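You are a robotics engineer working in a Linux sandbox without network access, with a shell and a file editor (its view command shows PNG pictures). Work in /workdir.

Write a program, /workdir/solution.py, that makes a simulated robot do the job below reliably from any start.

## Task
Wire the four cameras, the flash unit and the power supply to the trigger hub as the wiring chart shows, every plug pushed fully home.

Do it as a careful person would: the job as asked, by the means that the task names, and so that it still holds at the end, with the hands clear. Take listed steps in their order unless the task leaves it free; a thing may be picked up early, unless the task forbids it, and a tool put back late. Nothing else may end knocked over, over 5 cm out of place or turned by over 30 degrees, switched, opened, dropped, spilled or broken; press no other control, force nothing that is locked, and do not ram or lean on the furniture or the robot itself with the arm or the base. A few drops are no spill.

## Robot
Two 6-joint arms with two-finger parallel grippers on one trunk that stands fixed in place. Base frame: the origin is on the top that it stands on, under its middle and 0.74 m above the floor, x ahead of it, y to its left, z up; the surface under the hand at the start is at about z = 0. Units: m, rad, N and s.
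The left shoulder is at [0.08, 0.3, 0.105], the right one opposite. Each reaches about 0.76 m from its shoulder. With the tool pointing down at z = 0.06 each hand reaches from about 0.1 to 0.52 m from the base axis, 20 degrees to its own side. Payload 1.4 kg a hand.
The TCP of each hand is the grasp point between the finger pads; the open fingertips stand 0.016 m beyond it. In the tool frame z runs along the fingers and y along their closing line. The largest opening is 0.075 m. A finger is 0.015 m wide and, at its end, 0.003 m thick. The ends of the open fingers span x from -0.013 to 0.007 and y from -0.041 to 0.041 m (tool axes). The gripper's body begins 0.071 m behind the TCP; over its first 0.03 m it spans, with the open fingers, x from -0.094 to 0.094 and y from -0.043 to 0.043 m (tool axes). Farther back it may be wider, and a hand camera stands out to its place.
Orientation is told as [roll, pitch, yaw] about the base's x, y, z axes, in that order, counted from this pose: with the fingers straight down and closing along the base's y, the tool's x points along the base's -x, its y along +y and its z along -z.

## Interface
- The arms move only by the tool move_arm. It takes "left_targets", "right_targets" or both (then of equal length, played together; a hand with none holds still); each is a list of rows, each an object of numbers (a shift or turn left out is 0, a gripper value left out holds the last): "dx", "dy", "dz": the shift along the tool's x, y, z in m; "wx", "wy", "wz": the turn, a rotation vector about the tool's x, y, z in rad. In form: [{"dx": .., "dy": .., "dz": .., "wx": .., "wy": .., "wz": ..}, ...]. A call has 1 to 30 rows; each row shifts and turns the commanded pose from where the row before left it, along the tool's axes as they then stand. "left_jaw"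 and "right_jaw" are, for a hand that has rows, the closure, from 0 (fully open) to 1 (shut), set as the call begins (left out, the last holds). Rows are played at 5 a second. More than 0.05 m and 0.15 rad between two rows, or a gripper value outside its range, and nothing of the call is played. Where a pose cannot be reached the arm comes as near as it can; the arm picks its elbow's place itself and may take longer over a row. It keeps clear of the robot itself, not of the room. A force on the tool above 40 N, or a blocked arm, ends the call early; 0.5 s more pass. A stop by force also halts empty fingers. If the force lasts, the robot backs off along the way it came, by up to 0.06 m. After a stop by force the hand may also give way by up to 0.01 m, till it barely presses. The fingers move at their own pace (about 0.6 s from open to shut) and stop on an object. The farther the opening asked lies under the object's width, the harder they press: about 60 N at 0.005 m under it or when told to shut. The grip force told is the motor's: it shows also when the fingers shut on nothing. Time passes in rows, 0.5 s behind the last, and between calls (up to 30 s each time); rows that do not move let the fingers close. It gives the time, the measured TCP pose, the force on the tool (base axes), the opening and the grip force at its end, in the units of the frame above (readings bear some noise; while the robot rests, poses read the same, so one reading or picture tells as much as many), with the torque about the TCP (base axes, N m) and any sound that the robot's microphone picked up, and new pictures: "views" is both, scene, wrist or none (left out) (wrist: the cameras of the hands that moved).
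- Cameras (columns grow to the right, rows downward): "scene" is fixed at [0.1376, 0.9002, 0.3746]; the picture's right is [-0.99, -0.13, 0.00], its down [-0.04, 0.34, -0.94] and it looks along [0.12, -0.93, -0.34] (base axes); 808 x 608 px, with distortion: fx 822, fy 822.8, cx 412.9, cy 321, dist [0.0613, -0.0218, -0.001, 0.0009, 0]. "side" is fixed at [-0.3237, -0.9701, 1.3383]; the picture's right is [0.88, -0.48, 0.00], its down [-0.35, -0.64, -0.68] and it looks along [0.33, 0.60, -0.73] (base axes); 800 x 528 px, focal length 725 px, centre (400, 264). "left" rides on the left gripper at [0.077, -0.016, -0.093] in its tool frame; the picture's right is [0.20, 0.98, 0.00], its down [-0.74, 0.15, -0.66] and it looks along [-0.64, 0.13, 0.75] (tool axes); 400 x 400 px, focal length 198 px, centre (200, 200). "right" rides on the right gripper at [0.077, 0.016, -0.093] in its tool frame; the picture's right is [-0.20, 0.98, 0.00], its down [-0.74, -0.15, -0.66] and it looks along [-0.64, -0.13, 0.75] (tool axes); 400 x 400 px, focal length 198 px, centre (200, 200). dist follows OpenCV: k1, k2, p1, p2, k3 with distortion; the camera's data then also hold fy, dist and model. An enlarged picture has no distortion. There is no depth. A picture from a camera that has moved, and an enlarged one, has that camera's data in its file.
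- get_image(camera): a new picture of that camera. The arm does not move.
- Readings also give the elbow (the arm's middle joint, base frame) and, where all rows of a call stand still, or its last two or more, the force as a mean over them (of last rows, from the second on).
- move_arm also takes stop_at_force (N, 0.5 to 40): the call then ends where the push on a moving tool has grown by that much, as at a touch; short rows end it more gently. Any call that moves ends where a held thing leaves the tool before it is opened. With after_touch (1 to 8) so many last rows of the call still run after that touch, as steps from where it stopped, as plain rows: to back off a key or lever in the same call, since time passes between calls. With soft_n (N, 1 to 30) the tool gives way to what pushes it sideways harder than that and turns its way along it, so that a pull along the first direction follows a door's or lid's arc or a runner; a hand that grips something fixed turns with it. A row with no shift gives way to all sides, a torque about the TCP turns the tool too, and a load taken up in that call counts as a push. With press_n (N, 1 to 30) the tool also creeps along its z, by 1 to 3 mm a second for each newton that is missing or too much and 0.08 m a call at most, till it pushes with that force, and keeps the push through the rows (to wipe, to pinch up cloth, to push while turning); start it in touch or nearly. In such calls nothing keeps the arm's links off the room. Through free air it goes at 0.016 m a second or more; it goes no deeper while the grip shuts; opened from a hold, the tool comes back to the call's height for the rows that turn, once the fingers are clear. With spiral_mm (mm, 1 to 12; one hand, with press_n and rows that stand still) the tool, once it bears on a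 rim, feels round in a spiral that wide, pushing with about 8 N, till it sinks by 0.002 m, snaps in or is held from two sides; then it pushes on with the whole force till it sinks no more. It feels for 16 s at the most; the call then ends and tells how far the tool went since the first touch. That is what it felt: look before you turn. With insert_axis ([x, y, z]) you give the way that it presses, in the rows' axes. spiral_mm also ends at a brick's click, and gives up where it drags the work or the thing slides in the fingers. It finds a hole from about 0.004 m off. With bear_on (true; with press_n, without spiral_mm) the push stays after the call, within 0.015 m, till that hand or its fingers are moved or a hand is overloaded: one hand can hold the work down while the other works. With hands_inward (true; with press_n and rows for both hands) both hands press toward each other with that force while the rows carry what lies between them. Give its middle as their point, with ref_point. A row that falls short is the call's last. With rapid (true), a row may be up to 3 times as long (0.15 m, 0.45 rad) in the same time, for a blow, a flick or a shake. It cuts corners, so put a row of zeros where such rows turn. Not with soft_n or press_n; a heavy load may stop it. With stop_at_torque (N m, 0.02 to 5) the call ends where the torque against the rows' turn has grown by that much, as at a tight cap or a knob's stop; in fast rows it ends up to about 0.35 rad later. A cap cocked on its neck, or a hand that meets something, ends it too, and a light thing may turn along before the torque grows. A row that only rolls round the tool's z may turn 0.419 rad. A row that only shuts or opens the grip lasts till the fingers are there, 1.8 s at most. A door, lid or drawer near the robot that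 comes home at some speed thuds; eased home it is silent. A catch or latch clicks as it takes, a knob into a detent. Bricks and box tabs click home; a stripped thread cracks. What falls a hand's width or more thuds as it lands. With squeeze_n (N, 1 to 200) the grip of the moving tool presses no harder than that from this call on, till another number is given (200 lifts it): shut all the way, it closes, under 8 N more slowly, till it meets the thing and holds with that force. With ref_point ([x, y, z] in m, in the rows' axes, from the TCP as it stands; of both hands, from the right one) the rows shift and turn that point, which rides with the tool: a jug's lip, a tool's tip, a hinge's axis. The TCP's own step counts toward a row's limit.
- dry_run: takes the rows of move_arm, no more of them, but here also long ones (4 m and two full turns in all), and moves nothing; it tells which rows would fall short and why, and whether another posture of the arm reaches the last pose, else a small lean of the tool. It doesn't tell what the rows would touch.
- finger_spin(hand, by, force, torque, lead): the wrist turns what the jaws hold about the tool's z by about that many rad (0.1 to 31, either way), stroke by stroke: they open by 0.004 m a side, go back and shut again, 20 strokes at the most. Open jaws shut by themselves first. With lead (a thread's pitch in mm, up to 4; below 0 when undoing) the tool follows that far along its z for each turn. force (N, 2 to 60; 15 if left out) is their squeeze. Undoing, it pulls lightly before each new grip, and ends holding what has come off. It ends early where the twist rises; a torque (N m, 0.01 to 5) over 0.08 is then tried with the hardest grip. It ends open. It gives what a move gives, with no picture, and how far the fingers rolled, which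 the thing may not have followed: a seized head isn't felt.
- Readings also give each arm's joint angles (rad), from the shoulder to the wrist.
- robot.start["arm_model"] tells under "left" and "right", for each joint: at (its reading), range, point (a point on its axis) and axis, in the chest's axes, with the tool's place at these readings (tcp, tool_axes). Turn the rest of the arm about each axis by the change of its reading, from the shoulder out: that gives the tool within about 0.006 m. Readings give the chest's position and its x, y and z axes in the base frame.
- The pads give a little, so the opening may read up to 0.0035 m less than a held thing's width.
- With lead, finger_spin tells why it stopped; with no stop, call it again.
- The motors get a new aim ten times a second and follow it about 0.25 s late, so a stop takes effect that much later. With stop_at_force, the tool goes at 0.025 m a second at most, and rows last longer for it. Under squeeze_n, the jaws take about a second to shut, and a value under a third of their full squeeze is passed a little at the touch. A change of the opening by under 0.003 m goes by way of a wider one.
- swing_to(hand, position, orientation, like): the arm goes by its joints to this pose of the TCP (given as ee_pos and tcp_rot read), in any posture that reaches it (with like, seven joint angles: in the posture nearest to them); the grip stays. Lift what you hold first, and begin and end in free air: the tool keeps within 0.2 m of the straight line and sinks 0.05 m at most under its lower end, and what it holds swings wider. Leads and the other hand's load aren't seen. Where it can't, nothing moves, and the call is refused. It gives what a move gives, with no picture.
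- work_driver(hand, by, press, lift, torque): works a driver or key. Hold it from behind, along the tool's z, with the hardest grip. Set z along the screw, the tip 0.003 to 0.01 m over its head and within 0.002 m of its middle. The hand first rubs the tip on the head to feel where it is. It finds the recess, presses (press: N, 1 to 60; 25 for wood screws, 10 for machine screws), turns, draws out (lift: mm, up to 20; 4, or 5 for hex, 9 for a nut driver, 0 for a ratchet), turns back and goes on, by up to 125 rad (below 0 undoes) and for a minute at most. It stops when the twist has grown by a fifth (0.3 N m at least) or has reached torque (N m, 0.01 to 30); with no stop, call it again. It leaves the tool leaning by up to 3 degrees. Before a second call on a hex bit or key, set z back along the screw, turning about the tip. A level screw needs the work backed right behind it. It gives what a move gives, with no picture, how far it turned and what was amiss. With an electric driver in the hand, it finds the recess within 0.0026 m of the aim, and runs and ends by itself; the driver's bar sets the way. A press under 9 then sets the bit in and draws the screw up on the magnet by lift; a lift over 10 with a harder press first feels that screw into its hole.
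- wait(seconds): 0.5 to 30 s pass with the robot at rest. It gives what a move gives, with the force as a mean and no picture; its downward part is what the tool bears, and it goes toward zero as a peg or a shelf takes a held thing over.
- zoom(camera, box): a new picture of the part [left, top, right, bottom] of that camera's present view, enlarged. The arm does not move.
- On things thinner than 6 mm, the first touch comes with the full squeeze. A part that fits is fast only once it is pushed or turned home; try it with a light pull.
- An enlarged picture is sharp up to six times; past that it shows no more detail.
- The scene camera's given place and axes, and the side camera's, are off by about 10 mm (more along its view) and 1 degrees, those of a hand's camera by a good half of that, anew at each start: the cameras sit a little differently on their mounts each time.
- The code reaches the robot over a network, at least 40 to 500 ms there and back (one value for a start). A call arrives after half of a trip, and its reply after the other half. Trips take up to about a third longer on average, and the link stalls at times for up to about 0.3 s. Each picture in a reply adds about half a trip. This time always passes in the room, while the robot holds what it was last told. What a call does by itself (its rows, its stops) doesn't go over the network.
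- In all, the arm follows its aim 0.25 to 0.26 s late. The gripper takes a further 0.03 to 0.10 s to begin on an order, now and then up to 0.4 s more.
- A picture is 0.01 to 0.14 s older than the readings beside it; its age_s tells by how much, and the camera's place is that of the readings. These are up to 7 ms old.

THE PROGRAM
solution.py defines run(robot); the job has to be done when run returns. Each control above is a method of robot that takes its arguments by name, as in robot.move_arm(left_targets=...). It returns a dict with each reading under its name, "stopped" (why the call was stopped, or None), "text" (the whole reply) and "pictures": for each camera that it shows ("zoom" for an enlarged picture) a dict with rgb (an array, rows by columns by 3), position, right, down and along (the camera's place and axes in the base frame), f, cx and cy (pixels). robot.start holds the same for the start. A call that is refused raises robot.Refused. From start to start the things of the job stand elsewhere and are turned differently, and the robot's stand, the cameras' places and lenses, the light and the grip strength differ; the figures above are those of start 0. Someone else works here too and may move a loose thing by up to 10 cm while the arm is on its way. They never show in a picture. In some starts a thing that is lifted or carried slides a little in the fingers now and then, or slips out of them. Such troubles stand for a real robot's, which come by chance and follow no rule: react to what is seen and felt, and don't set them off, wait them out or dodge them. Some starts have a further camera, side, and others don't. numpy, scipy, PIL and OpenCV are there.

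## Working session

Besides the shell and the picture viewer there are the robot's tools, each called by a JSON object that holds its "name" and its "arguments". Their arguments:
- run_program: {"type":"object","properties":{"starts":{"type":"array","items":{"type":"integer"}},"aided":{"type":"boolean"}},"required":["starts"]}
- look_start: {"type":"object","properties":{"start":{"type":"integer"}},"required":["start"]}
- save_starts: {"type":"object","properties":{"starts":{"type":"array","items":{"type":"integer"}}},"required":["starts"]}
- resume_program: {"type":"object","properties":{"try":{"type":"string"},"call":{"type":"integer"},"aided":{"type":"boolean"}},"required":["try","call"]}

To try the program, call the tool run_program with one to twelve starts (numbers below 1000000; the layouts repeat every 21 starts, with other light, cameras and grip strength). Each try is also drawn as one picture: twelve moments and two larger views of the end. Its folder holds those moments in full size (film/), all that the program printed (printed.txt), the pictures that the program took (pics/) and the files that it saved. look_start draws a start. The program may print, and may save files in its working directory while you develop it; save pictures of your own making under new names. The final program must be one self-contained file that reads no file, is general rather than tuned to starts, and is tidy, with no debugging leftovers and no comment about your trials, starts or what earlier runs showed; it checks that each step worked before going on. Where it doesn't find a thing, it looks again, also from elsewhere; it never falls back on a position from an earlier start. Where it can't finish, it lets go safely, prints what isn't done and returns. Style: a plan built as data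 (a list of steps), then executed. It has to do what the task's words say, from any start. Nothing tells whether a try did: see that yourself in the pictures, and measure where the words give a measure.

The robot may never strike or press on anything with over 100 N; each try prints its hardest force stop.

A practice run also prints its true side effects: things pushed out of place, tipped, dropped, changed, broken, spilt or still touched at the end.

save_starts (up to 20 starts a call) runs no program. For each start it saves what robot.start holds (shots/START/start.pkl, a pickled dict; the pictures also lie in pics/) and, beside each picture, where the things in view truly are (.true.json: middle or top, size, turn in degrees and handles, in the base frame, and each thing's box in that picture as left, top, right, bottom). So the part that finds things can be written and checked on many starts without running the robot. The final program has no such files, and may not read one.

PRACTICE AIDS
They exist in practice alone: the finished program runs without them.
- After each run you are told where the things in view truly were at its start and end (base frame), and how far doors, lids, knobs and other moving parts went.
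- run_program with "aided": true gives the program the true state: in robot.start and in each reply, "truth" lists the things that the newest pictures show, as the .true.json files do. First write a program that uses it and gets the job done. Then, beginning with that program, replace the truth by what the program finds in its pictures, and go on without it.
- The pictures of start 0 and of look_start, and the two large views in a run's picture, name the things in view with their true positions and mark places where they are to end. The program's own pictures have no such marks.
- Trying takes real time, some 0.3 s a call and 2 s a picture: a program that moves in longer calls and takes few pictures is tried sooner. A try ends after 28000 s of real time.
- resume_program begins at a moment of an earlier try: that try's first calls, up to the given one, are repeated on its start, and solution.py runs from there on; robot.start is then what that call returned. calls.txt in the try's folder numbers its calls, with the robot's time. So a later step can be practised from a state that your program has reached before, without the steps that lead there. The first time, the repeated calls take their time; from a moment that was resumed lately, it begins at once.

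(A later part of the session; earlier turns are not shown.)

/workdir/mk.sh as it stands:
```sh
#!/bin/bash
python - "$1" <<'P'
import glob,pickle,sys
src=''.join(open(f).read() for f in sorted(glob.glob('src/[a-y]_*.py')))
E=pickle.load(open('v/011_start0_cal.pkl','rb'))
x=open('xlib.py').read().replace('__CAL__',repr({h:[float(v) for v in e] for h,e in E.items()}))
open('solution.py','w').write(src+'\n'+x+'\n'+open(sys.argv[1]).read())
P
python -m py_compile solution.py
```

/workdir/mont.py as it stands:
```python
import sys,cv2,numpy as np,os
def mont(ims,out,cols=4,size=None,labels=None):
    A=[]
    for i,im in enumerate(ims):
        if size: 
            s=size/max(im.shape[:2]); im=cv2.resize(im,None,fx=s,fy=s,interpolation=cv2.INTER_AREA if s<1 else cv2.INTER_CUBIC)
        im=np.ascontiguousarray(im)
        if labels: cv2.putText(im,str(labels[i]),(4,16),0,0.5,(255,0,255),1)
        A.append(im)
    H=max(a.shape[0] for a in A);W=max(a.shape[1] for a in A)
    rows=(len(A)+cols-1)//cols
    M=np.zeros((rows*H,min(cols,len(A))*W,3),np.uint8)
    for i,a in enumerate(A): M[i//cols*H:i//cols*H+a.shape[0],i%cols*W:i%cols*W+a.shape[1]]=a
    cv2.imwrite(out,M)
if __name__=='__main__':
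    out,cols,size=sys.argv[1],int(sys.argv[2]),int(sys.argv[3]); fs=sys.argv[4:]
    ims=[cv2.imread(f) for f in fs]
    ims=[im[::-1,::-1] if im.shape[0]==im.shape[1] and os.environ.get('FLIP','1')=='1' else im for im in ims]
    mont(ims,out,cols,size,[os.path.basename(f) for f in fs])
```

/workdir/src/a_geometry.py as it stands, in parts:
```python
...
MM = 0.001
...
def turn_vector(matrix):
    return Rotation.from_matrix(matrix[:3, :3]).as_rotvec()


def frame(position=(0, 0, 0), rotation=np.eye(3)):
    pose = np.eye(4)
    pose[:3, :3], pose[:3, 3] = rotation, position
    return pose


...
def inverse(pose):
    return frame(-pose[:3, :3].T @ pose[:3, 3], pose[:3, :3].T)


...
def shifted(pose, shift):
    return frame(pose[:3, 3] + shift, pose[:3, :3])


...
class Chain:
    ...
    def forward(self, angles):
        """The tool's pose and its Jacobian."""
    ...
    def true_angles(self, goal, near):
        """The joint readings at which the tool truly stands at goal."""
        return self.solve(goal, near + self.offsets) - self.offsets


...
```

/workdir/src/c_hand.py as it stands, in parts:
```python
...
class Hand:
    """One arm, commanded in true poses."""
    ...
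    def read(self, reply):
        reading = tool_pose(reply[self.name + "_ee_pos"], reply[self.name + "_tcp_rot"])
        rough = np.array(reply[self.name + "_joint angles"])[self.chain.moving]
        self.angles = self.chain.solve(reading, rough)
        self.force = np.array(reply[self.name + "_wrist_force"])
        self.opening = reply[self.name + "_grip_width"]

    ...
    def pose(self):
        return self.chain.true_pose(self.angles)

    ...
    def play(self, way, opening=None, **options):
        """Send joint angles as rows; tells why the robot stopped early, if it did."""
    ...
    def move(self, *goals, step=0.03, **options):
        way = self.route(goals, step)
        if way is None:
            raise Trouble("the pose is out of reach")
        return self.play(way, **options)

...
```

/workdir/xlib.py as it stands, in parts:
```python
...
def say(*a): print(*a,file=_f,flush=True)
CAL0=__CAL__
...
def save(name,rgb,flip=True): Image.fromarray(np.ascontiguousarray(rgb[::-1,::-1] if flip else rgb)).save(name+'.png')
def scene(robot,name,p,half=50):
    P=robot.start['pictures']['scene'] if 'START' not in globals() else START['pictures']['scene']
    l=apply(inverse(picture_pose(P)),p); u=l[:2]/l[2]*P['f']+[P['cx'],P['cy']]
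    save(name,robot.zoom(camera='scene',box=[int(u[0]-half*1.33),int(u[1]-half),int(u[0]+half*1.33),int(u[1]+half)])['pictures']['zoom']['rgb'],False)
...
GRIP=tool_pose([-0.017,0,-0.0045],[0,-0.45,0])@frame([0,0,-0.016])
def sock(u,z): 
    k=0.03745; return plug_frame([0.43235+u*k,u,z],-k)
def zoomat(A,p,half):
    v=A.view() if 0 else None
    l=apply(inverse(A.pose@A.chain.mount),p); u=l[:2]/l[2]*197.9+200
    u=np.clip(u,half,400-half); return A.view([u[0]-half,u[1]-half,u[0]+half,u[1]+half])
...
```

View /workdir/v/a.png

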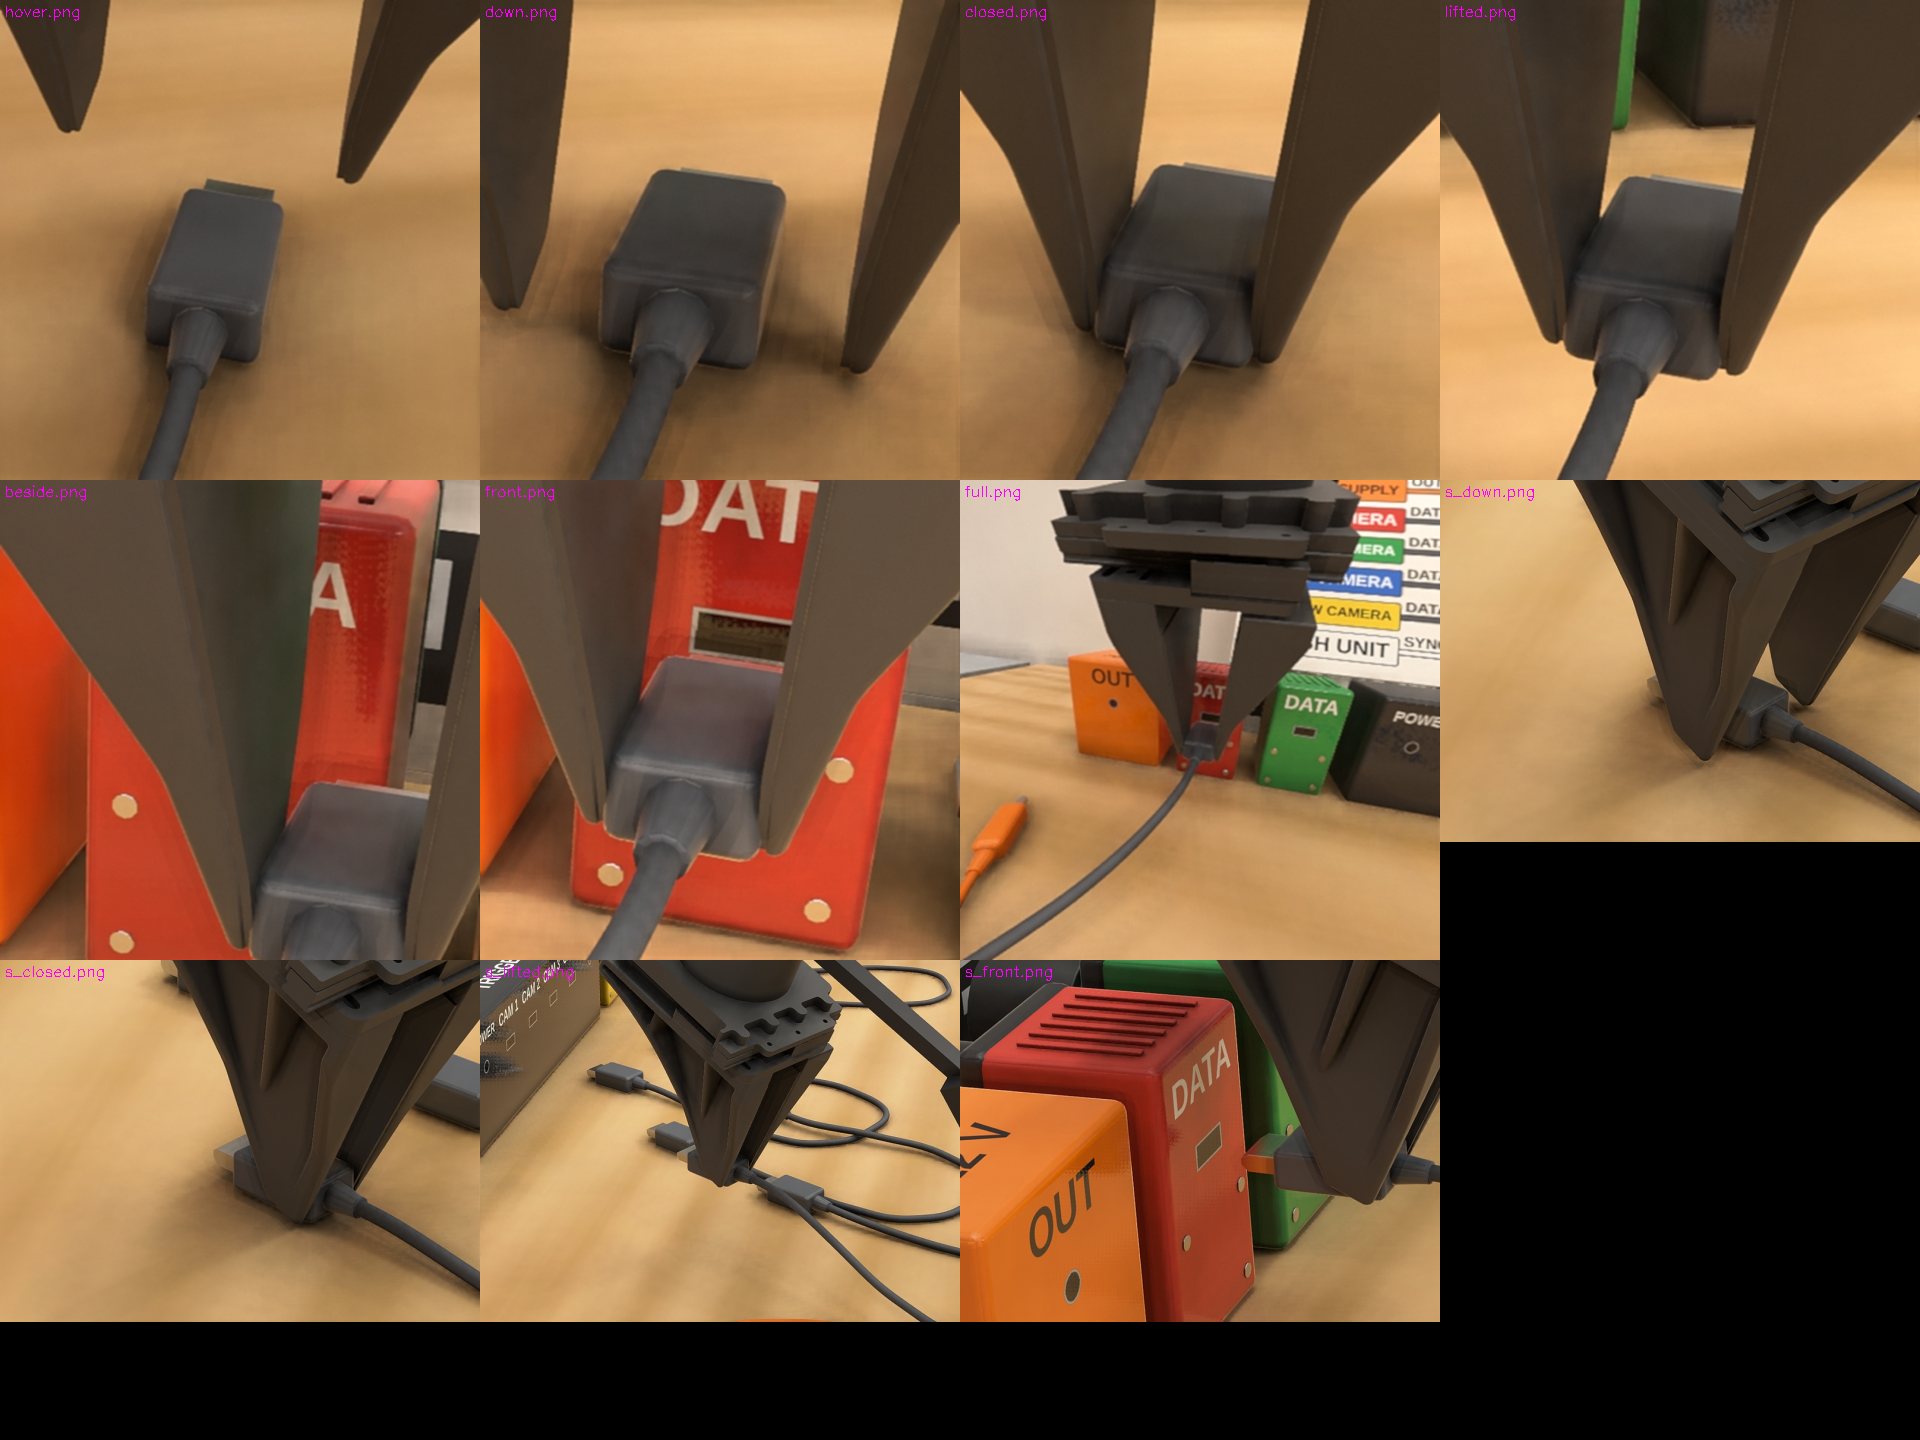

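```bash
cd /workdir && cat >> xlib.py <<'E'
def resumed(robot,h='left'):
    global START
    START=pickle.load(open('/workdir/shots/0/start.pkl','rb')); now=robot.start
    class R: start=START
    A=Hand(R,h); A.robot=robot; A.chain.errors=np.array(CAL0[h]); A.read(now); A.aim=A.angles; A.reply=now
    return A
def extra(A): 
    t=[l for l in A.reply['text'].split('\n') if not l.startswith(('left_','right_','chest','clock','left joints','right joints'))]
    if t: say('     TEXT',t)
def stp(A,tag,S,grip=None):
    P=inverse(S)@A.pose@inverse(GRIP if grip is None else grip); r=A.reply
    say(tag,'plug',P[:3,3]*1000,np.degrees(turn_vector(P)),'F',A.force,'M',r[A.name+'_moment'],'w',round(A.opening*1000,1),r['clock']); extra(A)
E
cat > x3.py <<'E'
def run(robot):
    A=resumed(robot); S=sock(0.2572,0.0422); T=A.pose
    for d in (8,11,14,17,20,23,26,29,32,36,40):
        A.move(shifted(T,S[:3,0]*d*MM),step=0.003); stp(A,d,S)
        if d in(14,20,26,40): scene(robot,f's{d}',S[:3,3],35); save(f'w{d}',zoomat(A,(A.pose@inverse(GRIP))[:3,3],40).rgb)
        if A.reply['stopped']: break
E
./mk.sh x3.py
```

```text
(no output)
```

{"name": "resume_program", "arguments": {"try": "runs/013_start0", "call": 17}}

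```text
start 0: the program ran to its end; ended at 27 s after 19 calls; force stops 0; side effects: cr lead a is still touched; picture: runs/014_start0/film.png
truly, at the start (base frame, m): power lead middle [0.245, 0.35, 0.003]; power plug middle [0.329, 0.421, 0.006], turned -68.0 degrees; power plug middle [0.355, 0.358, 0.006], turned -68.0 degrees; sync lead middle [0.253, -0.32, 0.003]; sync plug middle [0.356, -0.275, 0.006], turned -84.0 degrees; sync plug middle [0.362, -0.343, 0.006], turned -84.0 degrees; data lead middle [0.176, 0.259, 0.003]; data plug middle [0.284, 0.237, 0.006], turned -120.0 degrees; data plug middle [0.25, 0.178, 0.006], turned -120.0 degrees; data lead middle [0.216, 0.138, 0.003]; data plug middle [0.327, 0.121, 0.006], turned -122.0 degrees; data plug middle [0.291, 0.063, 0.006], turned -122.0 degrees; data lead middle [0.279, 0.052, 0.003]; data plug middle [0.387, 0.037, 0.006], turned -116.0 degrees; data plug middle [0.358, -0.024, 0.006], turned -116.0 degrees; data lead middle [0.256, -0.184, 0.003]
truly, at the end (base frame, m): power lead middle [0.245, 0.35, 0.003]; power plug middle [0.329, 0.421, 0.006], turned -68.0 degrees; power plug middle [0.355, 0.358, 0.006], turned -68.0 degrees; sync lead middle [0.253, -0.32, 0.003]; sync plug middle [0.356, -0.275, 0.006], turned -84.0 degrees; sync plug middle [0.362, -0.343, 0.006], turned -84.0 degrees; data lead middle [0.271, 0.287, 0.021]; data plug middle [0.414, 0.268, 0.051], turned -91.0 degrees; data plug middle [0.26, 0.178, 0.006], turned -145.0 degrees; data lead middle [0.216, 0.138, 0.003]; data plug middle [0.327, 0.121, 0.006], turned -121.0 degrees; data plug middle [0.291, 0.063, 0.006], turned -122.0 degrees; data lead middle [0.279, 0.052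, 0.003]; data plug middle [0.387, 0.037, 0.006], turned -116.0 degrees; data plug middle [0.358, -0.024, 0.006], turned -116.0 degrees; data lead middle [0.256, -0.184, 0.003]
```

```bash
cd /workdir && R=runs/014_start0; cut -c1-250 $R/dbg.txt; rm v/a.png; FLIP=0 python mont.py v/a.png 4 400 $R/{w14,w20,w26,w40,s14,s20,s26,s40}.png
```

```text
8 plug [-18.1   -0.03   2.98] [-0.02 -0.55  0.03] F [-4.4 -1.  -0.6] M [0.01, 0.03, 0.05] w 16.0 14.2
11 plug [-13.12  -0.68   4.36] [-0.06 -0.84  0.01] F [-3.9 -0.3 -0.7] M [0.01, 0.0, 0.02] w 16.0 15.1
14 plug [-11.75  -0.45   3.95] [-0.06 -0.67  0.01] F [-5.2  0.4 -1.6] M [0.01, -0.12, 0.07] w 16.0 16.1
17 plug [-11.34  -0.2    1.92] [ 0.03 -0.27  0.06] F [-5.8  0.3 -1.9] M [-0.06, -0.1, 0.04] w 16.0 17.8
20 plug [-10.78   0.25   0.7 ] [0.1  0.65 0.1 ] F [-5.2 -1.2 -2.8] M [0.09, -0.07, 0.04] w 16.0 18.8
23 plug [-10.41   0.15   0.64] [0.09 0.94 0.1 ] F [-8.8 -0.1 -2.8] M [0.06, -0.12, 0.08] w 16.0 20.6
26 plug [-10.18   0.43   0.99] [0.12 1.57 0.01] F [-7.8  0.  -0.9] M [-0.01, -0.14, 0.06] w 16.0 21.6
29 plug [-9.66  0.47  0.89] [0.21 2.09 0.06] F [-7.   0.2  0.1] M [0.01, -0.13, 0.05] w 16.0 23.2
32 plug [-8.93  0.38  0.86] [0.3  2.66 0.05] F [-9.1 -0.5  0.8] M [-0.02, -0.17, 0.03] w 16.0 24.2
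36 plug [-8.71  0.4   0.94] [0.38 3.24 0.03] F [-10.2  -0.4   2. ] M [0.01, -0.22, 0.04] w 16.0 25.2
40 plug [-8.53  0.51  1.2 ] [0.41 4.04 0.05] F [-10.3   0.6   2.2] M [-0.03, -0.22, 0.05] w 16.0 26.1
```

View /workdir/v/a.png

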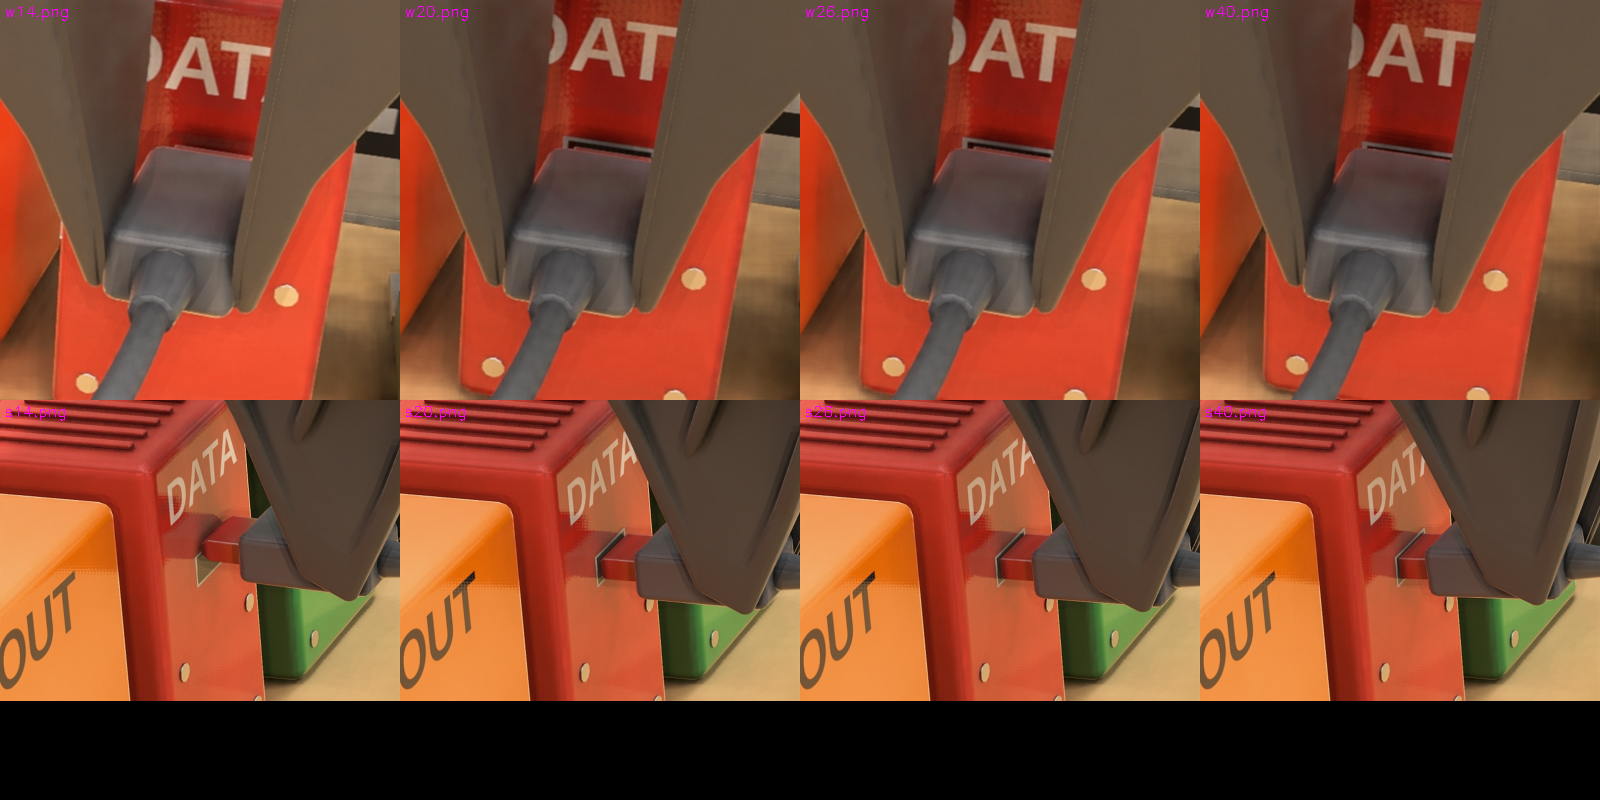

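```bash
cd /workdir && cat > x3.py <<'E'
def run(robot):
    A=resumed(robot); S=sock(0.2572,0.0422); T=A.pose; A.aim=A.angles+np.array([-3.34,-15.24,3.98,-6.93,-7.42,-4.57])*MM
    A.move(shifted(T,S[:3,0]*13*MM+[0,0,-0.003]),step=0.003); stp(A,'near',S)
    q=A.angles; base=A.aim; K=np.array([80,80,80,20,20,20.]); L=[]
    for F in (0,2,4,6,8,10,13,16,19,22,25):
        J=A.chain.forward(A.angles+A.chain.offsets)[1]; r=(A.pose@inverse(GRIP))[:3,3]-A.pose[:3,3]; f=S[:3,0]*F; tau=J.T@np.r_[f,np.cross(r,f)]
        P=inverse(S)@A.pose@inverse(GRIP)
        q=A.chain.true_angles(S@frame([P[0,3],0,0.0005])@GRIP,A.angles)
        aim=q+(base-A.angles if F==0 else lag0)+tau/K
        if F==0: lag0=base-A.angles
        A.play([(A.aim+aim)/2,aim,aim,aim]); stp(A,F,S); say('      lag',(A.aim-A.angles)*1000,'tau/F',tau/max(F,1e-9),A.reply['left_mean force'])
        if F in(4,10,16,25): scene(robot,f's{F}',S[:3,3],35); save(f'w{F}',zoomat(A,(A.pose@inverse(GRIP))[:3,3],40).rgb)
        if A.reply['stopped']: break
E
./mk.sh x3.py
```

```text
(no output)
```

{"name": "resume_program", "arguments": {"try": "runs/013_start0", "call": 17}}

```text
start 0: the program ran to its end; ended at 33 s after 20 calls; force stops 0; side effects: cr lead a is still touched; picture: runs/015_start0/film.png
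truly, at the start (base frame, m): power lead middle [0.245, 0.35, 0.003]; power plug middle [0.329, 0.421, 0.006], turned -68.0 degrees; power plug middle [0.355, 0.358, 0.006], turned -68.0 degrees; sync lead middle [0.253, -0.32, 0.003]; sync plug middle [0.356, -0.275, 0.006], turned -84.0 degrees; sync plug middle [0.362, -0.343, 0.006], turned -84.0 degrees; data lead middle [0.176, 0.259, 0.003]; data plug middle [0.284, 0.237, 0.006], turned -120.0 degrees; data plug middle [0.25, 0.178, 0.006], turned -120.0 degrees; data lead middle [0.216, 0.138, 0.003]; data plug middle [0.327, 0.121, 0.006], turned -122.0 degrees; data plug middle [0.291, 0.063, 0.006], turned -122.0 degrees; data lead middle [0.279, 0.052, 0.003]; data plug middle [0.387, 0.037, 0.006], turned -116.0 degrees; data plug middle [0.358, -0.024, 0.006], turned -116.0 degrees; data lead middle [0.256, -0.184, 0.003]
truly, at the end (base frame, m): power lead middle [0.245, 0.35, 0.003]; power plug middle [0.329, 0.421, 0.006], turned -68.0 degrees; power plug middle [0.355, 0.358, 0.006], turned -68.0 degrees; sync lead middle [0.253, -0.32, 0.003]; sync plug middle [0.356, -0.275, 0.006], turned -84.0 degrees; sync plug middle [0.362, -0.343, 0.006], turned -84.0 degrees; data lead middle [0.28, 0.29, 0.019]; data plug middle [0.421, 0.268, 0.05], turned -91.0 degrees; data plug middle [0.264, 0.178, 0.006], turned -154.0 degrees; data lead middle [0.216, 0.138, 0.003]; data plug middle [0.327, 0.121, 0.006], turned -121.0 degrees; data plug middle [0.291, 0.063, 0.006], turned -122.0 degrees; data lead middle [0.279, 0.052, 0.003]; data plug middle [0.387, 0.037, 0.006], turned -116.0 degrees; data plug middle [0.358, -0.024, 0.006], turned -116.0 degrees; data lead middle [0.256, -0.184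, 0.003]
```

```bash
cd /workdir && R=runs/015_start0; cut -c1-250 $R/dbg.txt; rm v/a.png; FLIP=0 python mont.py v/a.png 4 400 $R/{w4,w10,w16,w25,s4,s10,s16,s25}.png
```

```text
near plug [-14.53  -0.36  -3.74] [ 0.12  0.14 -0.01] F [-4.2 -0.6 -0.7] M [0.0, 0.03, 0.03] w 16.0 14.6
0 plug [-11.69  -0.71  -0.44] [ 0.03 -0.32  0.06] F [-3.5 -0.4 -1.2] M [0.04, -0.1, 0.06] w 16.0 16.0
      lag [ -5.24   8.35 -14.72   8.56  -4.83  -4.46] tau/F [0. 0. 0. 0. 0. 0.] [-4.08, -0.26, -2.34]
2 plug [-11.13  -0.48   0.35] [-0.09  0.24 -0.11] F [-6.6 -0.9 -1.6] M [0.01, -0.11, 0.02] w 16.0 17.4
      lag [ -3.71   8.67 -17.95 -32.08   1.57  -1.09] tau/F [-0.03 -0.06 -0.32 -0.24  0.01 -0.  ] [-7.96, -0.7, -2.68]
4 plug [-10.85  -0.27   0.55] [-0.1   0.41 -0.11] F [-7.6 -0.1 -2.2] M [0.05, -0.11, 0.05] w 16.0 18.8
      lag [ -3.65   6.1  -22.93 -61.66   3.68  -0.56] tau/F [-0.03 -0.06 -0.32 -0.24  0.01 -0.  ] [-8.32, -0.04, -2.15]
6 plug [-10.53  -0.11   0.96] [-0.25  0.4  -0.18] F [-6.1 -0.2 -1. ] M [0.0, -0.11, -0.04] w 16.0 20.9
      lag [ -2.14   5.35 -30.28 -87.3    9.01   1.48] tau/F [-0.03 -0.06 -0.32 -0.25  0.01 -0.  ] [-5.12, -0.15, -1.92]
8 plug [-10.23  -0.21   1.15] [-0.25  0.4  -0.18] F [-7.8 -0.3 -2.3] M [-0.05, -0.07, -0.01] w 16.0 22.3
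      lag [  -3.16    4.06  -37.76 -112.63   10.29    1.18] tau/F [-0.03 -0.06 -0.32 -0.25  0.01 -0.  ] [-6.35, -0.06, -1.71]
10 plug [-9.43  0.23  1.24] [-0.2   0.41 -0.16] F [-7.4  0.5 -3.3] M [-0.07, 0.34, -0.02] w 16.0 23.7
      lag [  -2.98    0.89  -43.59 -137.77   11.13    1.99] tau/F [-0.03 -0.06 -0.32 -0.25  0.01 -0.  ] [-6.78, 0.64, -2.76]
13 plug [-7.41  1.29  1.38] [0.01 0.24 0.06] F [-11.5  -0.1  -5.3] M [0.02, 0.05, 0.01] w 16.0 25.9
      lag [  -3.21   -3.41  -53.78 -171.97    8.34    0.98] tau/F [-0.03 -0.06 -0.32 -0.25  0.01 -0.  ] [-12.24, 0.18, -4.95]
16 plug [-5.63  1.25  1.72] [0.11 0.48 0.11] F [-13.3   0.2  -6.1] M [0.01, 0.03, 0.03] w 16.0 27.2
      lag [  -5.15   -7.83  -60.42 -216.08    8.02   -0.16] tau/F [-0.03 -0.06 -0.32 -0.24  0.01 -0.  ] [-13.19, 0.5, -4.64]
19 plug [-4.44  1.15  1.92] [-0.1   0.64  0.12] F [-15.2  -0.4  -5.9] M [0.08, 0.02, 0.05] w 16.0 29.5
      lag [  -4.54   -9.69  -70.87 -257.55   14.21   -0.58] tau/F [-0.03 -0.06 -0.32 -0.25  0.01 -0.  ] [-17.35, -0.54, -5.84]
22 plug [-3.34  1.3   2.43] [-0.01  0.76  0.17] F [-16.2   0.5  -5.5] M [0.04, 0.1, -0.03] w 16.0 30.8
      lag [  -6.17  -12.76  -78.96 -299.95   14.21   -1.21] tau/F [-0.03 -0.06 -0.32 -0.25  0.01  0.  ] [-17.27, 0.36, -5.48]
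25 plug [0.59 1.4  2.3 ] [-0.1   0.53  0.29] F [-15.5  -1.   -7.5] M [0.09, 0.12, 0.07] w 16.0 32.2
     TEXT ['heard: snap']
      lag [  -5.77  -22.02  -84.51 -332.02   17.02   -2.45] tau/F [-0.03 -0.06 -0.32 -0.25  0.01  0.  ] [-16.48, -0.79, -7.51]
```

View /workdir/v/a.png

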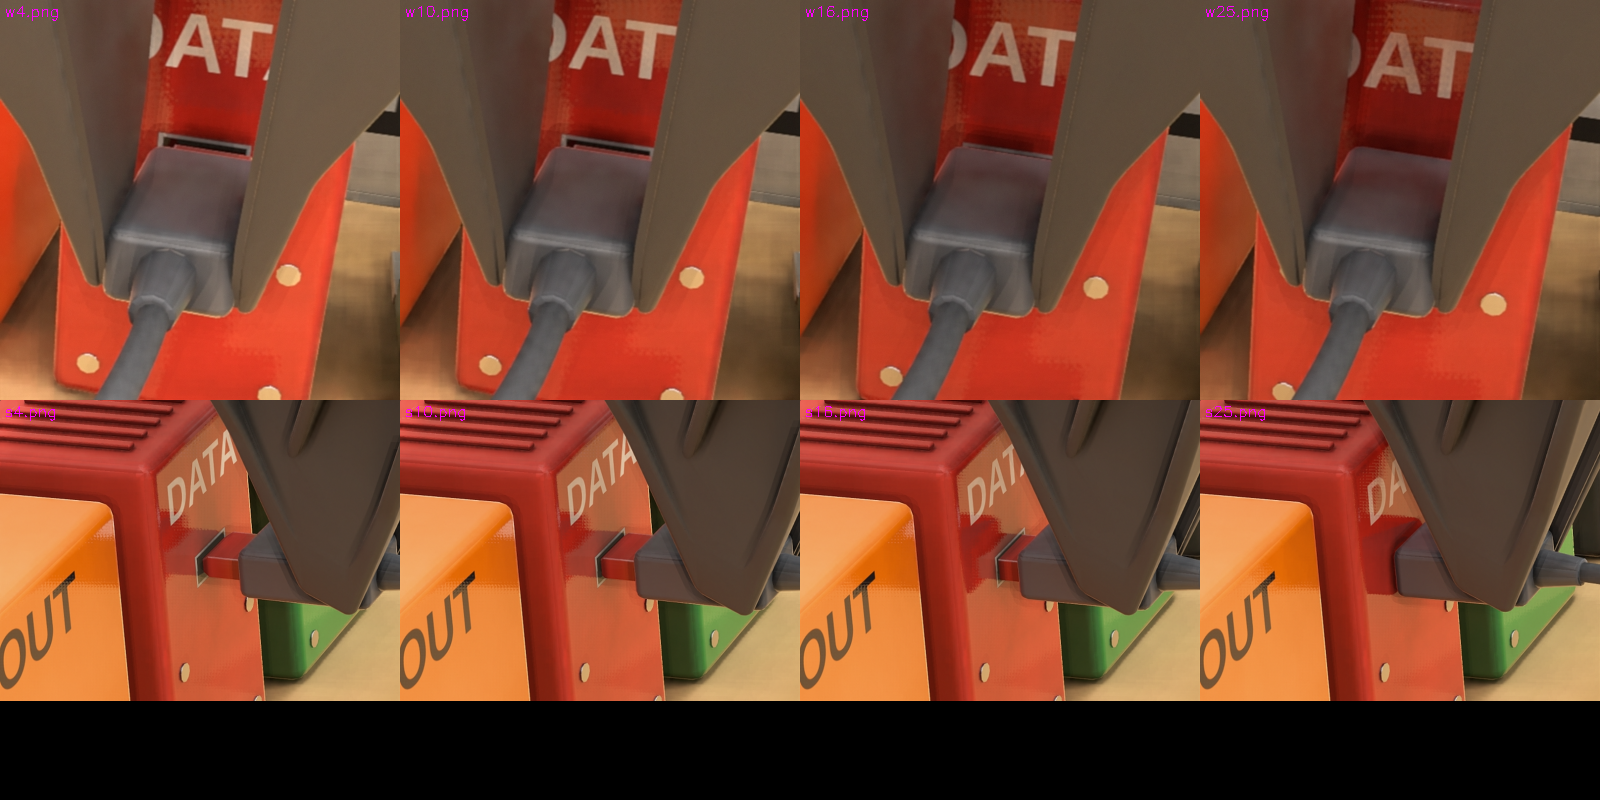

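```bash
cd /workdir && cat >> xlib.py <<'E'
KP=np.array([80,80,80,10,10,10.])
def preload(A,S,F,grip=GRIP):
    J=A.chain.forward(A.angles+A.chain.offsets)[1]; r=(A.pose@inverse(grip))[:3,3]-A.pose[:3,3]; f=S[:3,0]*F
    return J.T@np.r_[f,np.cross(r,f)]/KP
def ramp(A,aim,hold=2,step=0.05):
    n=int(np.abs(aim-A.aim).max()/step)+1
    return A.play([A.aim+(aim-A.aim)*(i+1)/n for i in range(n)]+[aim]*hold)
def creep(A,S,xs,y,z,grip=GRIP):
    for x in xs:
        q=A.chain.true_angles(S@frame([x*MM,y*MM,z*MM])@grip,A.angles); ramp(A,A.aim+q-A.angles,1)
E
cat > x3.py <<'E'
def run(robot):
    A=resumed(robot); S=sock(0.2572,0.0422); A.aim=A.angles+np.array([-3.34,-15.24,3.98,-6.93,-7.42,-4.57])*MM
    for y,z in [(0,0),(1.5,0),(-1.5,0),(0,1.5),(0,-1.5),(3,0),(-3,0),(0,3),(0,-3),(4,0),(0,4.5)]:
        y+=0.8; z+=0.8
        say('---',y,z)
        A.move(S@frame([-0.024,y*MM,z*MM])@GRIP)
        for x in (-18,-16,-14.5,-13): creep(A,S,[x],y,z); stp(A,x,S)
        base=A.aim; pre=preload(A,S,1)
        for F in (1.5,4,7): ramp(A,base+pre*F); stp(A,f'F{F}',S)
        ramp(A,A.angles,0)
E
./mk.sh x3.py
```

```text
(no output)
```

{"name": "resume_program", "arguments": {"try": "runs/013_start0", "call": 17}}

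```text
start 0: the program ran to its end; ended at 123 s after 99 calls; force stops 0; side effects: cr lead a is still touched; picture: runs/016_start0/film.png
truly, at the start (base frame, m): power lead middle [0.245, 0.35, 0.003]; power plug middle [0.329, 0.421, 0.006], turned -68.0 degrees; power plug middle [0.355, 0.358, 0.006], turned -68.0 degrees; sync lead middle [0.253, -0.32, 0.003]; sync plug middle [0.356, -0.275, 0.006], turned -84.0 degrees; sync plug middle [0.362, -0.343, 0.006], turned -84.0 degrees; data lead middle [0.176, 0.259, 0.003]; data plug middle [0.284, 0.237, 0.006], turned -120.0 degrees; data plug middle [0.25, 0.178, 0.006], turned -120.0 degrees; data lead middle [0.216, 0.138, 0.003]; data plug middle [0.327, 0.121, 0.006], turned -122.0 degrees; data plug middle [0.291, 0.063, 0.006], turned -122.0 degrees; data lead middle [0.279, 0.052, 0.003]; data plug middle [0.387, 0.037, 0.006], turned -116.0 degrees; data plug middle [0.358, -0.024, 0.006], turned -116.0 degrees; data lead middle [0.256, -0.184, 0.003]
truly, at the end (base frame, m): power lead middle [0.245, 0.35, 0.003]; power plug middle [0.329, 0.421, 0.006], turned -68.0 degrees; power plug middle [0.355, 0.358, 0.006], turned -68.0 degrees; sync lead middle [0.253, -0.32, 0.003]; sync plug middle [0.356, -0.275, 0.006], turned -84.0 degrees; sync plug middle [0.362, -0.343, 0.006], turned -84.0 degrees; data lead middle [0.269, 0.287, 0.021]; data plug middle [0.412, 0.269, 0.055], turned -91.0 degrees; data plug middle [0.26, 0.178, 0.006], turned -146.0 degrees; data lead middle [0.216, 0.138, 0.003]; data plug middle [0.327, 0.121, 0.006], turned -121.0 degrees; data plug middle [0.291, 0.063, 0.006], turned -122.0 degrees; data lead middle [0.279, 0.052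, 0.003]; data plug middle [0.387, 0.037, 0.006], turned -116.0 degrees; data plug middle [0.358, -0.024, 0.006], turned -116.0 degrees; data lead middle [0.256, -0.184, 0.003]
```

```bash
cd /workdir && R=runs/016_start0; cut -c1-85 $R/dbg.txt
```

```text
--- 0.8 0.8
-18 plug [-20.66   0.41   1.77] [ 0.03 -0.27 -0.06] F [-4.2  0.4 -2.4] M [0.02, -0.06
-16 plug [-16.77   0.17   1.45] [ 0.02 -0.15 -0.06] F [-4.3 -1.1 -1.3] M [0.0, -0.06,
-14.5 plug [-13.92   1.52   0.79] [-0.19  0.07  0.19] F [-7.2 -0.8 -2.8] M [0.04, -0.
-13 plug [-13.9    1.5    1.05] [-0.08 -0.05  0.12] F [-3.2  0.8 -0.8] M [0.01, -0.03
F1.5 plug [-11.51   1.41   2.53] [-0.07 -0.45  0.06] F [-4.6  0.8 -1.8] M [0.0, -0.08
F4 plug [-10.4    1.56   2.38] [-0.06 -0.56  0.12] F [-4.9  0.3 -1. ] M [-0.02, 0.16,
F7 plug [-7.9   1.81  1.44] [-0.05 -0.74  0.12] F [-8.8  0.5 -2.8] M [0.04, 0.06, 0.0
--- 2.3 0.8
-18 plug [-22.99   2.76   0.44] [0.01 0.41 0.06] F [-2.8 -0.4 -1.8] M [0.0, -0.06, -0
-16 plug [-17.77   2.36   2.58] [-0.08  0.   -0.11] F [-4.9  0.  -1.2] M [-0.01, -0.0
-14.5 plug [-16.59   2.36  -0.46] [0.01 0.41 0.06] F [-2.6  0.7 -0.6] M [-0.03, 0.09,
-13 plug [-13.83   1.75   0.55] [ 0.02  0.13 -0.06] F [-4.1  0.7 -1.7] M [0.0, 0.06, 
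F1.5 plug [-10.87   1.35   0.83] [-0.07 -0.27  0.12] F [-3.8  0.6 -1.9] M [-0.02, 0.0
F4 plug [-9.33  1.42  1.16] [-0.06 -0.56  0.24] F [-8.8  0.7 -3.1] M [-0.04, 0.02, 0.
F7 plug [-7.79  1.05  1.39] [-0.11 -0.85  0.27] F [-7.3  1.1 -2.2] M [-0.03, 0.21, 0.
--- -0.7 0.8
-18 plug [-20.03  -0.21   0.12] [-0.19  0.01 -0.04] F [ 0.8  1.1 -0.1] M [-0.04, -0.0
-16 plug [-19.49  -1.7    1.38] [ 0.12  0.02 -0.29] F [-3.2  1.  -1.8] M [-0.02, -0.0
-14.5 plug [-15.23  -2.     2.81] [ 0.02 -0.15 -0.17] F [-4.5  2.2 -0.5] M [-0.01, -0
-13 plug [-14.85  -0.64   0.08] [0.11 0.26 0.11] F [-1.1 -0.5 -0.6] M [-0.01, 0.1, -0
F1.5 plug [-11.22  -0.97   2.17] [ 0.03 -0.38  0.17] F [-4.2  1.2 -1.3] M [-0.02, -0.
F4 plug [-10.79  -1.09   2.56] [ 0.03 -0.55  0.12] F [-6.2  1.  -0.7] M [-0.03, -0.05
F7 plug [-9.66 -0.56  2.97] [ 0.04 -0.78  0.12] F [-8.7  1.7 -0.2] M [0.0, -0.02, -0.
--- 0.8 2.3
-18 plug [-21.14   0.04   0.65] [0.01 0.14 0.06] F [ 1.7 -0.5 -1.3] M [-0.03, -0.05, 
-16 plug [-17.79   1.65   5.01] [ 0.13 -0.27  0.11] F [-3.6 -0.6 -1.1] M [0.01, -0.06
-14.5 plug [-16.52   1.57   3.93] [ 0.13 -0.15  0.11] F [-3.9 -0.4 -0.5] M [0.02, 0.0
-13 plug [-13.94   1.57   0.56] [ 0.02  0.29 -0.23] F [-4.4 -0.9 -0.2] M [0.06, 0.01,
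F1.5 plug [-11.22   1.2    1.06] [-0.09  0.23 -0.22] F [-3.4 -0.3 -1.7] M [0.08, 0.04
F4 plug [-9.77  1.53  1.39] [-0.07 -0.05 -0.22] F [-5.2 -0.9 -1.2] M [0.1, 0.2, 0.05]
F7 plug [-7.73  1.36  1.52] [-0.07 -0.34 -0.22] F [-9.5 -1.6 -2.2] M [0.12, 0.14, 0.0
--- 0.8 -0.7
-18 plug [-21.87   1.15  -1.64] [-0.18  0.01 -0.16] F [-0.5 -0.6 -2.1] M [0.01, -0.07
-16 plug [-17.81   0.95   0.56] [ 0.13 -0.15  0.11] F [-4.2  0.7 -1.3] M [0.0, -0.08,
-14.5 plug [-16.11   1.01  -1.89] [0.21 0.26 0.16] F [-3.4  1.6 -0.7] M [0.0, -0.01, 
-13 plug [-12.11   0.33   0.77] [0.12 0.02 0.11] F [-3.9  1.1 -0.7] M [0.0, -0.09, -0
F1.5 plug [-11.09   1.1    0.95] [ 0.13 -0.15  0.22] F [-3.   0.7 -0.4] M [-0.07, 0.0
F4 plug [-10.06   1.21   1.2 ] [ 0.03 -0.27  0.23] F [-7.8  1.5 -2.5] M [0.08, 0.17, 
F7 plug [-7.71  0.64  1.39] [ 0.04 -0.67  0.23] F [-9.9  1.4 -2.4] M [0.0, 0.05, 0.01
--- 3.8 0.8
-18 plug [-22.47   4.22   0.13] [ 0.28  0.24 -0.22] F [-2.4 -1.3 -2.1] M [0.0, -0.08,
-16 plug [-15.3    4.57   3.8 ] [ 0.05 -0.46 -0.06] F [-3.6 -0.8 -2.3] M [0.03, -0.09
-14.5 plug [-15.67   4.39  -0.17] [ 0.02  0.23 -0.  ] F [-4.1 -0.5 -0.9] M [0.06, -0.
-13 plug [-12.81   4.21   0.91] [ 0.03  0.   -0.06] F [-4.  -0.7 -0.7] M [0.05, -0.02
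F1.5 plug [-11.47   4.66   1.26] [-0.11 -0.29  0.04] F [-3.8 -0.3 -0.4] M [0.01, -0.1
F4 plug [-10.86   4.44   1.89] [-0.22 -0.18 -0.01] F [-5.5 -0.6 -0.2] M [0.08, -0.03,
F7 plug [-10.03   4.44   2.3 ] [-0.22 -0.4   0.22] F [-11.    0.9  -1.7] M [0.0, -0.0
--- -2.2 0.8
-18 plug [-21.49  -2.64  -0.98] [ 0.05  0.38 -0.03] F [2.3 0.5 0.3] M [-0.04, 0.06, -
-16 plug [-19.09  -2.14   0.86] [ 0.12 -0.14  0.11] F [-1.1  0.7 -1.4] M [-0.04, 0.06
-14.5 plug [-13.3   -2.69   5.14] [ 0.04 -0.83  0.06] F [-4.7 -0.4  0.1] M [0.02, 0.0
-13 plug [-11.52  -1.87   0.15] [0.01 0.03 0.23] F [-4.2  0.8 -0.9] M [0.02, -0.11, 0
F1.5 plug [-11.1   -1.68   0.38] [ 0.01 -0.03  0.17] F [-3.6 -0.2 -1. ] M [-0.03, -0.
F4 plug [-10.47  -1.48   0.59] [ 0.12 -0.26  0.11] F [-5.8  0.4 -0.5] M [0.04, -0.06,
F7 plug [-9.95 -1.52  0.92] [ 0.13 -0.32 -0.01] F [-9.9 -0.2 -1.4] M [0.04, -0.08, -0
--- 0.8 3.8
-18 plug [-21.19   1.16   2.86] [0.01 0.13 0.06] F [1.5 0.1 0.2] M [0.0, 0.03, -0.01]
-16 plug [-19.3    0.67   4.88] [ 0.02 -0.15  0.06] F [-2.6 -0.4 -1.4] M [-0.04, -0.0
-14.5 plug [-13.34   0.54   5.72] [-0.07 -0.39  0.01] F [-4.2 -0.9 -1.4] M [0.0, -0.0
-13 plug [-13.21   1.88   2.36] [0.11 0.25 0.22] F [-5.   0.2 -0.3] M [0.01, 0.05, 0.
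F1.5 plug [-11.06   1.96   2.87] [0.02 0.01 0.11] F [-5.4  0.  -2.1] M [0.01, -0.11, 
F4 plug [-10.24   2.18   3.38] [ 0.02 -0.05  0.11] F [-8.4 -0.4 -3.2] M [0.05, -0.02,
F7 plug [-9.61  2.03  3.5 ] [ 0.03 -0.27  0.23] F [-5.9 -0.7 -1.6] M [0.1, 0.27, 0.0]
--- 0.8 -2.2
-18 plug [-23.26   1.6   -3.32] [ 0.01  0.36 -0.06] F [-6.2  0.7 -2.6] M [-0.02, 0.01
-16 plug [-14.2    0.67   1.7 ] [-0.06 -0.68 -0.16] F [-2.8  0.6 -0.3] M [-0.02, 0.02
-14.5 plug [-14.65   0.24  -1.7 ] [-0.19 -0.1   0.07] F [-3.   1.5 -1.3] M [0.0, 0.09
-13 plug [-13.19   1.13  -2.48] [-0.19  0.01  0.19] F [-5.2  0.1 -0.7] M [-0.02, 0.03
F1.5 plug [-11.28   1.04  -2.58] [-0.08 -0.04  0.12] F [-3.   0.7 -0.5] M [-0.03, -0.
F4 plug [-10.65   0.49  -2.04] [-0.08 -0.15  0.24] F [-6.4  1.4  0.9] M [-0.06, -0.06
F7 plug [-9.92  1.03 -1.52] [-0.07 -0.38  0.29] F [-10.7   0.2  -0.4] M [-0.05, -0.07
--- 4.8 0.8
-18 plug [-21.22   5.35  -1.47] [0.02 0.23 0.06] F [ 1.7 -0.7 -0.9] M [0.03, -0.07, 0
-16 plug [-16.58   5.07   4.83] [-0.06 -0.46  0.01] F [-2.7 -1.  -1.5] M [0.02, -0.05
-14.5 plug [-16.36   4.91   2.76] [ 0.04 -0.17  0.06] F [-2.4  0.5 -0.1] M [0.04, 0.0
-13 plug [-14.33   4.78  -1.69] [0.12 0.41 0.11] F [-5.2  0.8 -1.7] M [-0.03, 0.02, 0
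F1.5 plug [-11.64   4.92  -0.01] [0.13 0.01 0.11] F [-5.8  0.1 -0.7] M [0.02, -0.15, 
F4 plug [-10.83   4.75   0.21] [ 0.03 -0.05  0.17] F [-6.9 -0.9  0. ] M [0.1, -0.12, 
F7 plug [-10.21   5.06   0.37] [ 0.04 -0.17  0.17] F [-10.9  -1.2  -2.9] M [0.04, -0.
--- 0.8 5.3
-18 plug [-23.72   0.21   2.35] [-0.09  0.41 -0.4 ] F [-2.2  1.7 -2.8] M [-0.06, -0.0
-16 plug [-13.87   0.85  12.05] [ 0.14 -0.66  0.28] F [-2.3  0.8 -0.3] M [-0.06, -0.0
-14.5 plug [-14.75   1.4    5.71] [0.1  0.37 0.39] F [-2.  0.  0.] M [0.0, 0.02, 0.06
-13 plug [-12.59   0.5    5.66] [0.22 0.02 0.04] F [0.8 0.5 1.3] M [0.01, 0.04, 0.04]
F1.5 plug [-11.44   0.37   6.31] [ 0.18 -0.27 -0.04] F [-4.6  0.9 -0.2] M [0.07, -0.1
F4 plug [-10.62   0.79   6.4 ] [ 0.09 -0.44 -0.03] F [-3.7  0.9  0.8] M [0.02, 0.03, 
F7 plug [-9.78  0.83  7.  ] [ 0.2  -0.67  0.02] F [-7.4  0.   0.1] M [-0.02, 0.05, 0.
```

```bash
cd /workdir && cat > x3.py <<'E'
def run(robot):
    A=resumed(robot); S=sock(0.2572,0.0422)@frame([0,0.00125,0.0014]); A.aim=A.angles+np.array([-3.34,-15.24,3.98,-6.93,-7.42,-4.57])*MM
    for y,z in [(2.5,0),(-2.5,0),(0,2.5),(0,-2.5),(2.5,2.5),(-2,-2),(0,0)]:
        say('---',y,z)
        A.move(S@frame([-0.024,y*MM,z*MM])@GRIP)
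        for x in (-17,-14,-12): creep(A,S,[x],y,z)
        stp(A,x,S)
        ax=A.pose[:3,:3].T@S[:3,0]
        A.play([A.aim]*3,press_n=8,spiral_mm=4,insert_axis=[float(a) for a in ax]); stp(A,'spiral',S)
        A.aim=A.angles
        A.play([A.aim]*3); stp(A,'after',S)
        A.move(A.pose@frame([0,0,0])); 
        A.move(S@frame([-0.04,0,0])@GRIP); stp(A,'back',S)
        if (inverse(S)@A.pose@inverse(GRIP))[0,3]>-0.012: break
E
./mk.sh x3.py
```

```text
(no output)
```

{"name": "resume_program", "arguments": {"try": "runs/013_start0", "call": 17}}

```text
start 0: the program ran to its end; ended at 53 s after 16 calls; force stops 1, the hardest at 40 N; side effects: cr lead a is still touched; picture: runs/017_start0/film.png
truly, at the start (base frame, m): power lead middle [0.245, 0.35, 0.003]; power plug middle [0.329, 0.421, 0.006], turned -68.0 degrees; power plug middle [0.355, 0.358, 0.006], turned -68.0 degrees; sync lead middle [0.253, -0.32, 0.003]; sync plug middle [0.356, -0.275, 0.006], turned -84.0 degrees; sync plug middle [0.362, -0.343, 0.006], turned -84.0 degrees; data lead middle [0.176, 0.259, 0.003]; data plug middle [0.284, 0.237, 0.006], turned -120.0 degrees; data plug middle [0.25, 0.178, 0.006], turned -120.0 degrees; data lead middle [0.216, 0.138, 0.003]; data plug middle [0.327, 0.121, 0.006], turned -122.0 degrees; data plug middle [0.291, 0.063, 0.006], turned -122.0 degrees; data lead middle [0.279, 0.052, 0.003]; data plug middle [0.387, 0.037, 0.006], turned -116.0 degrees; data plug middle [0.358, -0.024, 0.006], turned -116.0 degrees; data lead middle [0.256, -0.184, 0.003]
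truly, at the end (base frame, m): power lead middle [0.245, 0.35, 0.003]; power plug middle [0.329, 0.421, 0.006], turned -68.0 degrees; power plug middle [0.355, 0.358, 0.006], turned -68.0 degrees; sync lead middle [0.253, -0.32, 0.003]; sync plug middle [0.356, -0.275, 0.006], turned -84.0 degrees; sync plug middle [0.362, -0.343, 0.006], turned -84.0 degrees; data lead middle [0.269, 0.287, 0.013]; data plug middle [0.412, 0.268, 0.043], turned -91.0 degrees; data plug middle [0.26, 0.178, 0.006], turned -145.0 degrees; data lead middle [0.216, 0.138, 0.003]; data plug middle [0.327, 0.121, 0.006], turned -121.0 degrees; data plug middle [0.291, 0.063, 0.006], turned -122.0 degrees; data lead middle [0.279, 0.052, 0.003]; data plug middle [0.387, 0.037, 0.006], turned -116.0 degrees; data plug middle [0.358, -0.024, 0.006], turned -116.0 degrees; data lead middle [0.256, -0.184, 0.003]
```

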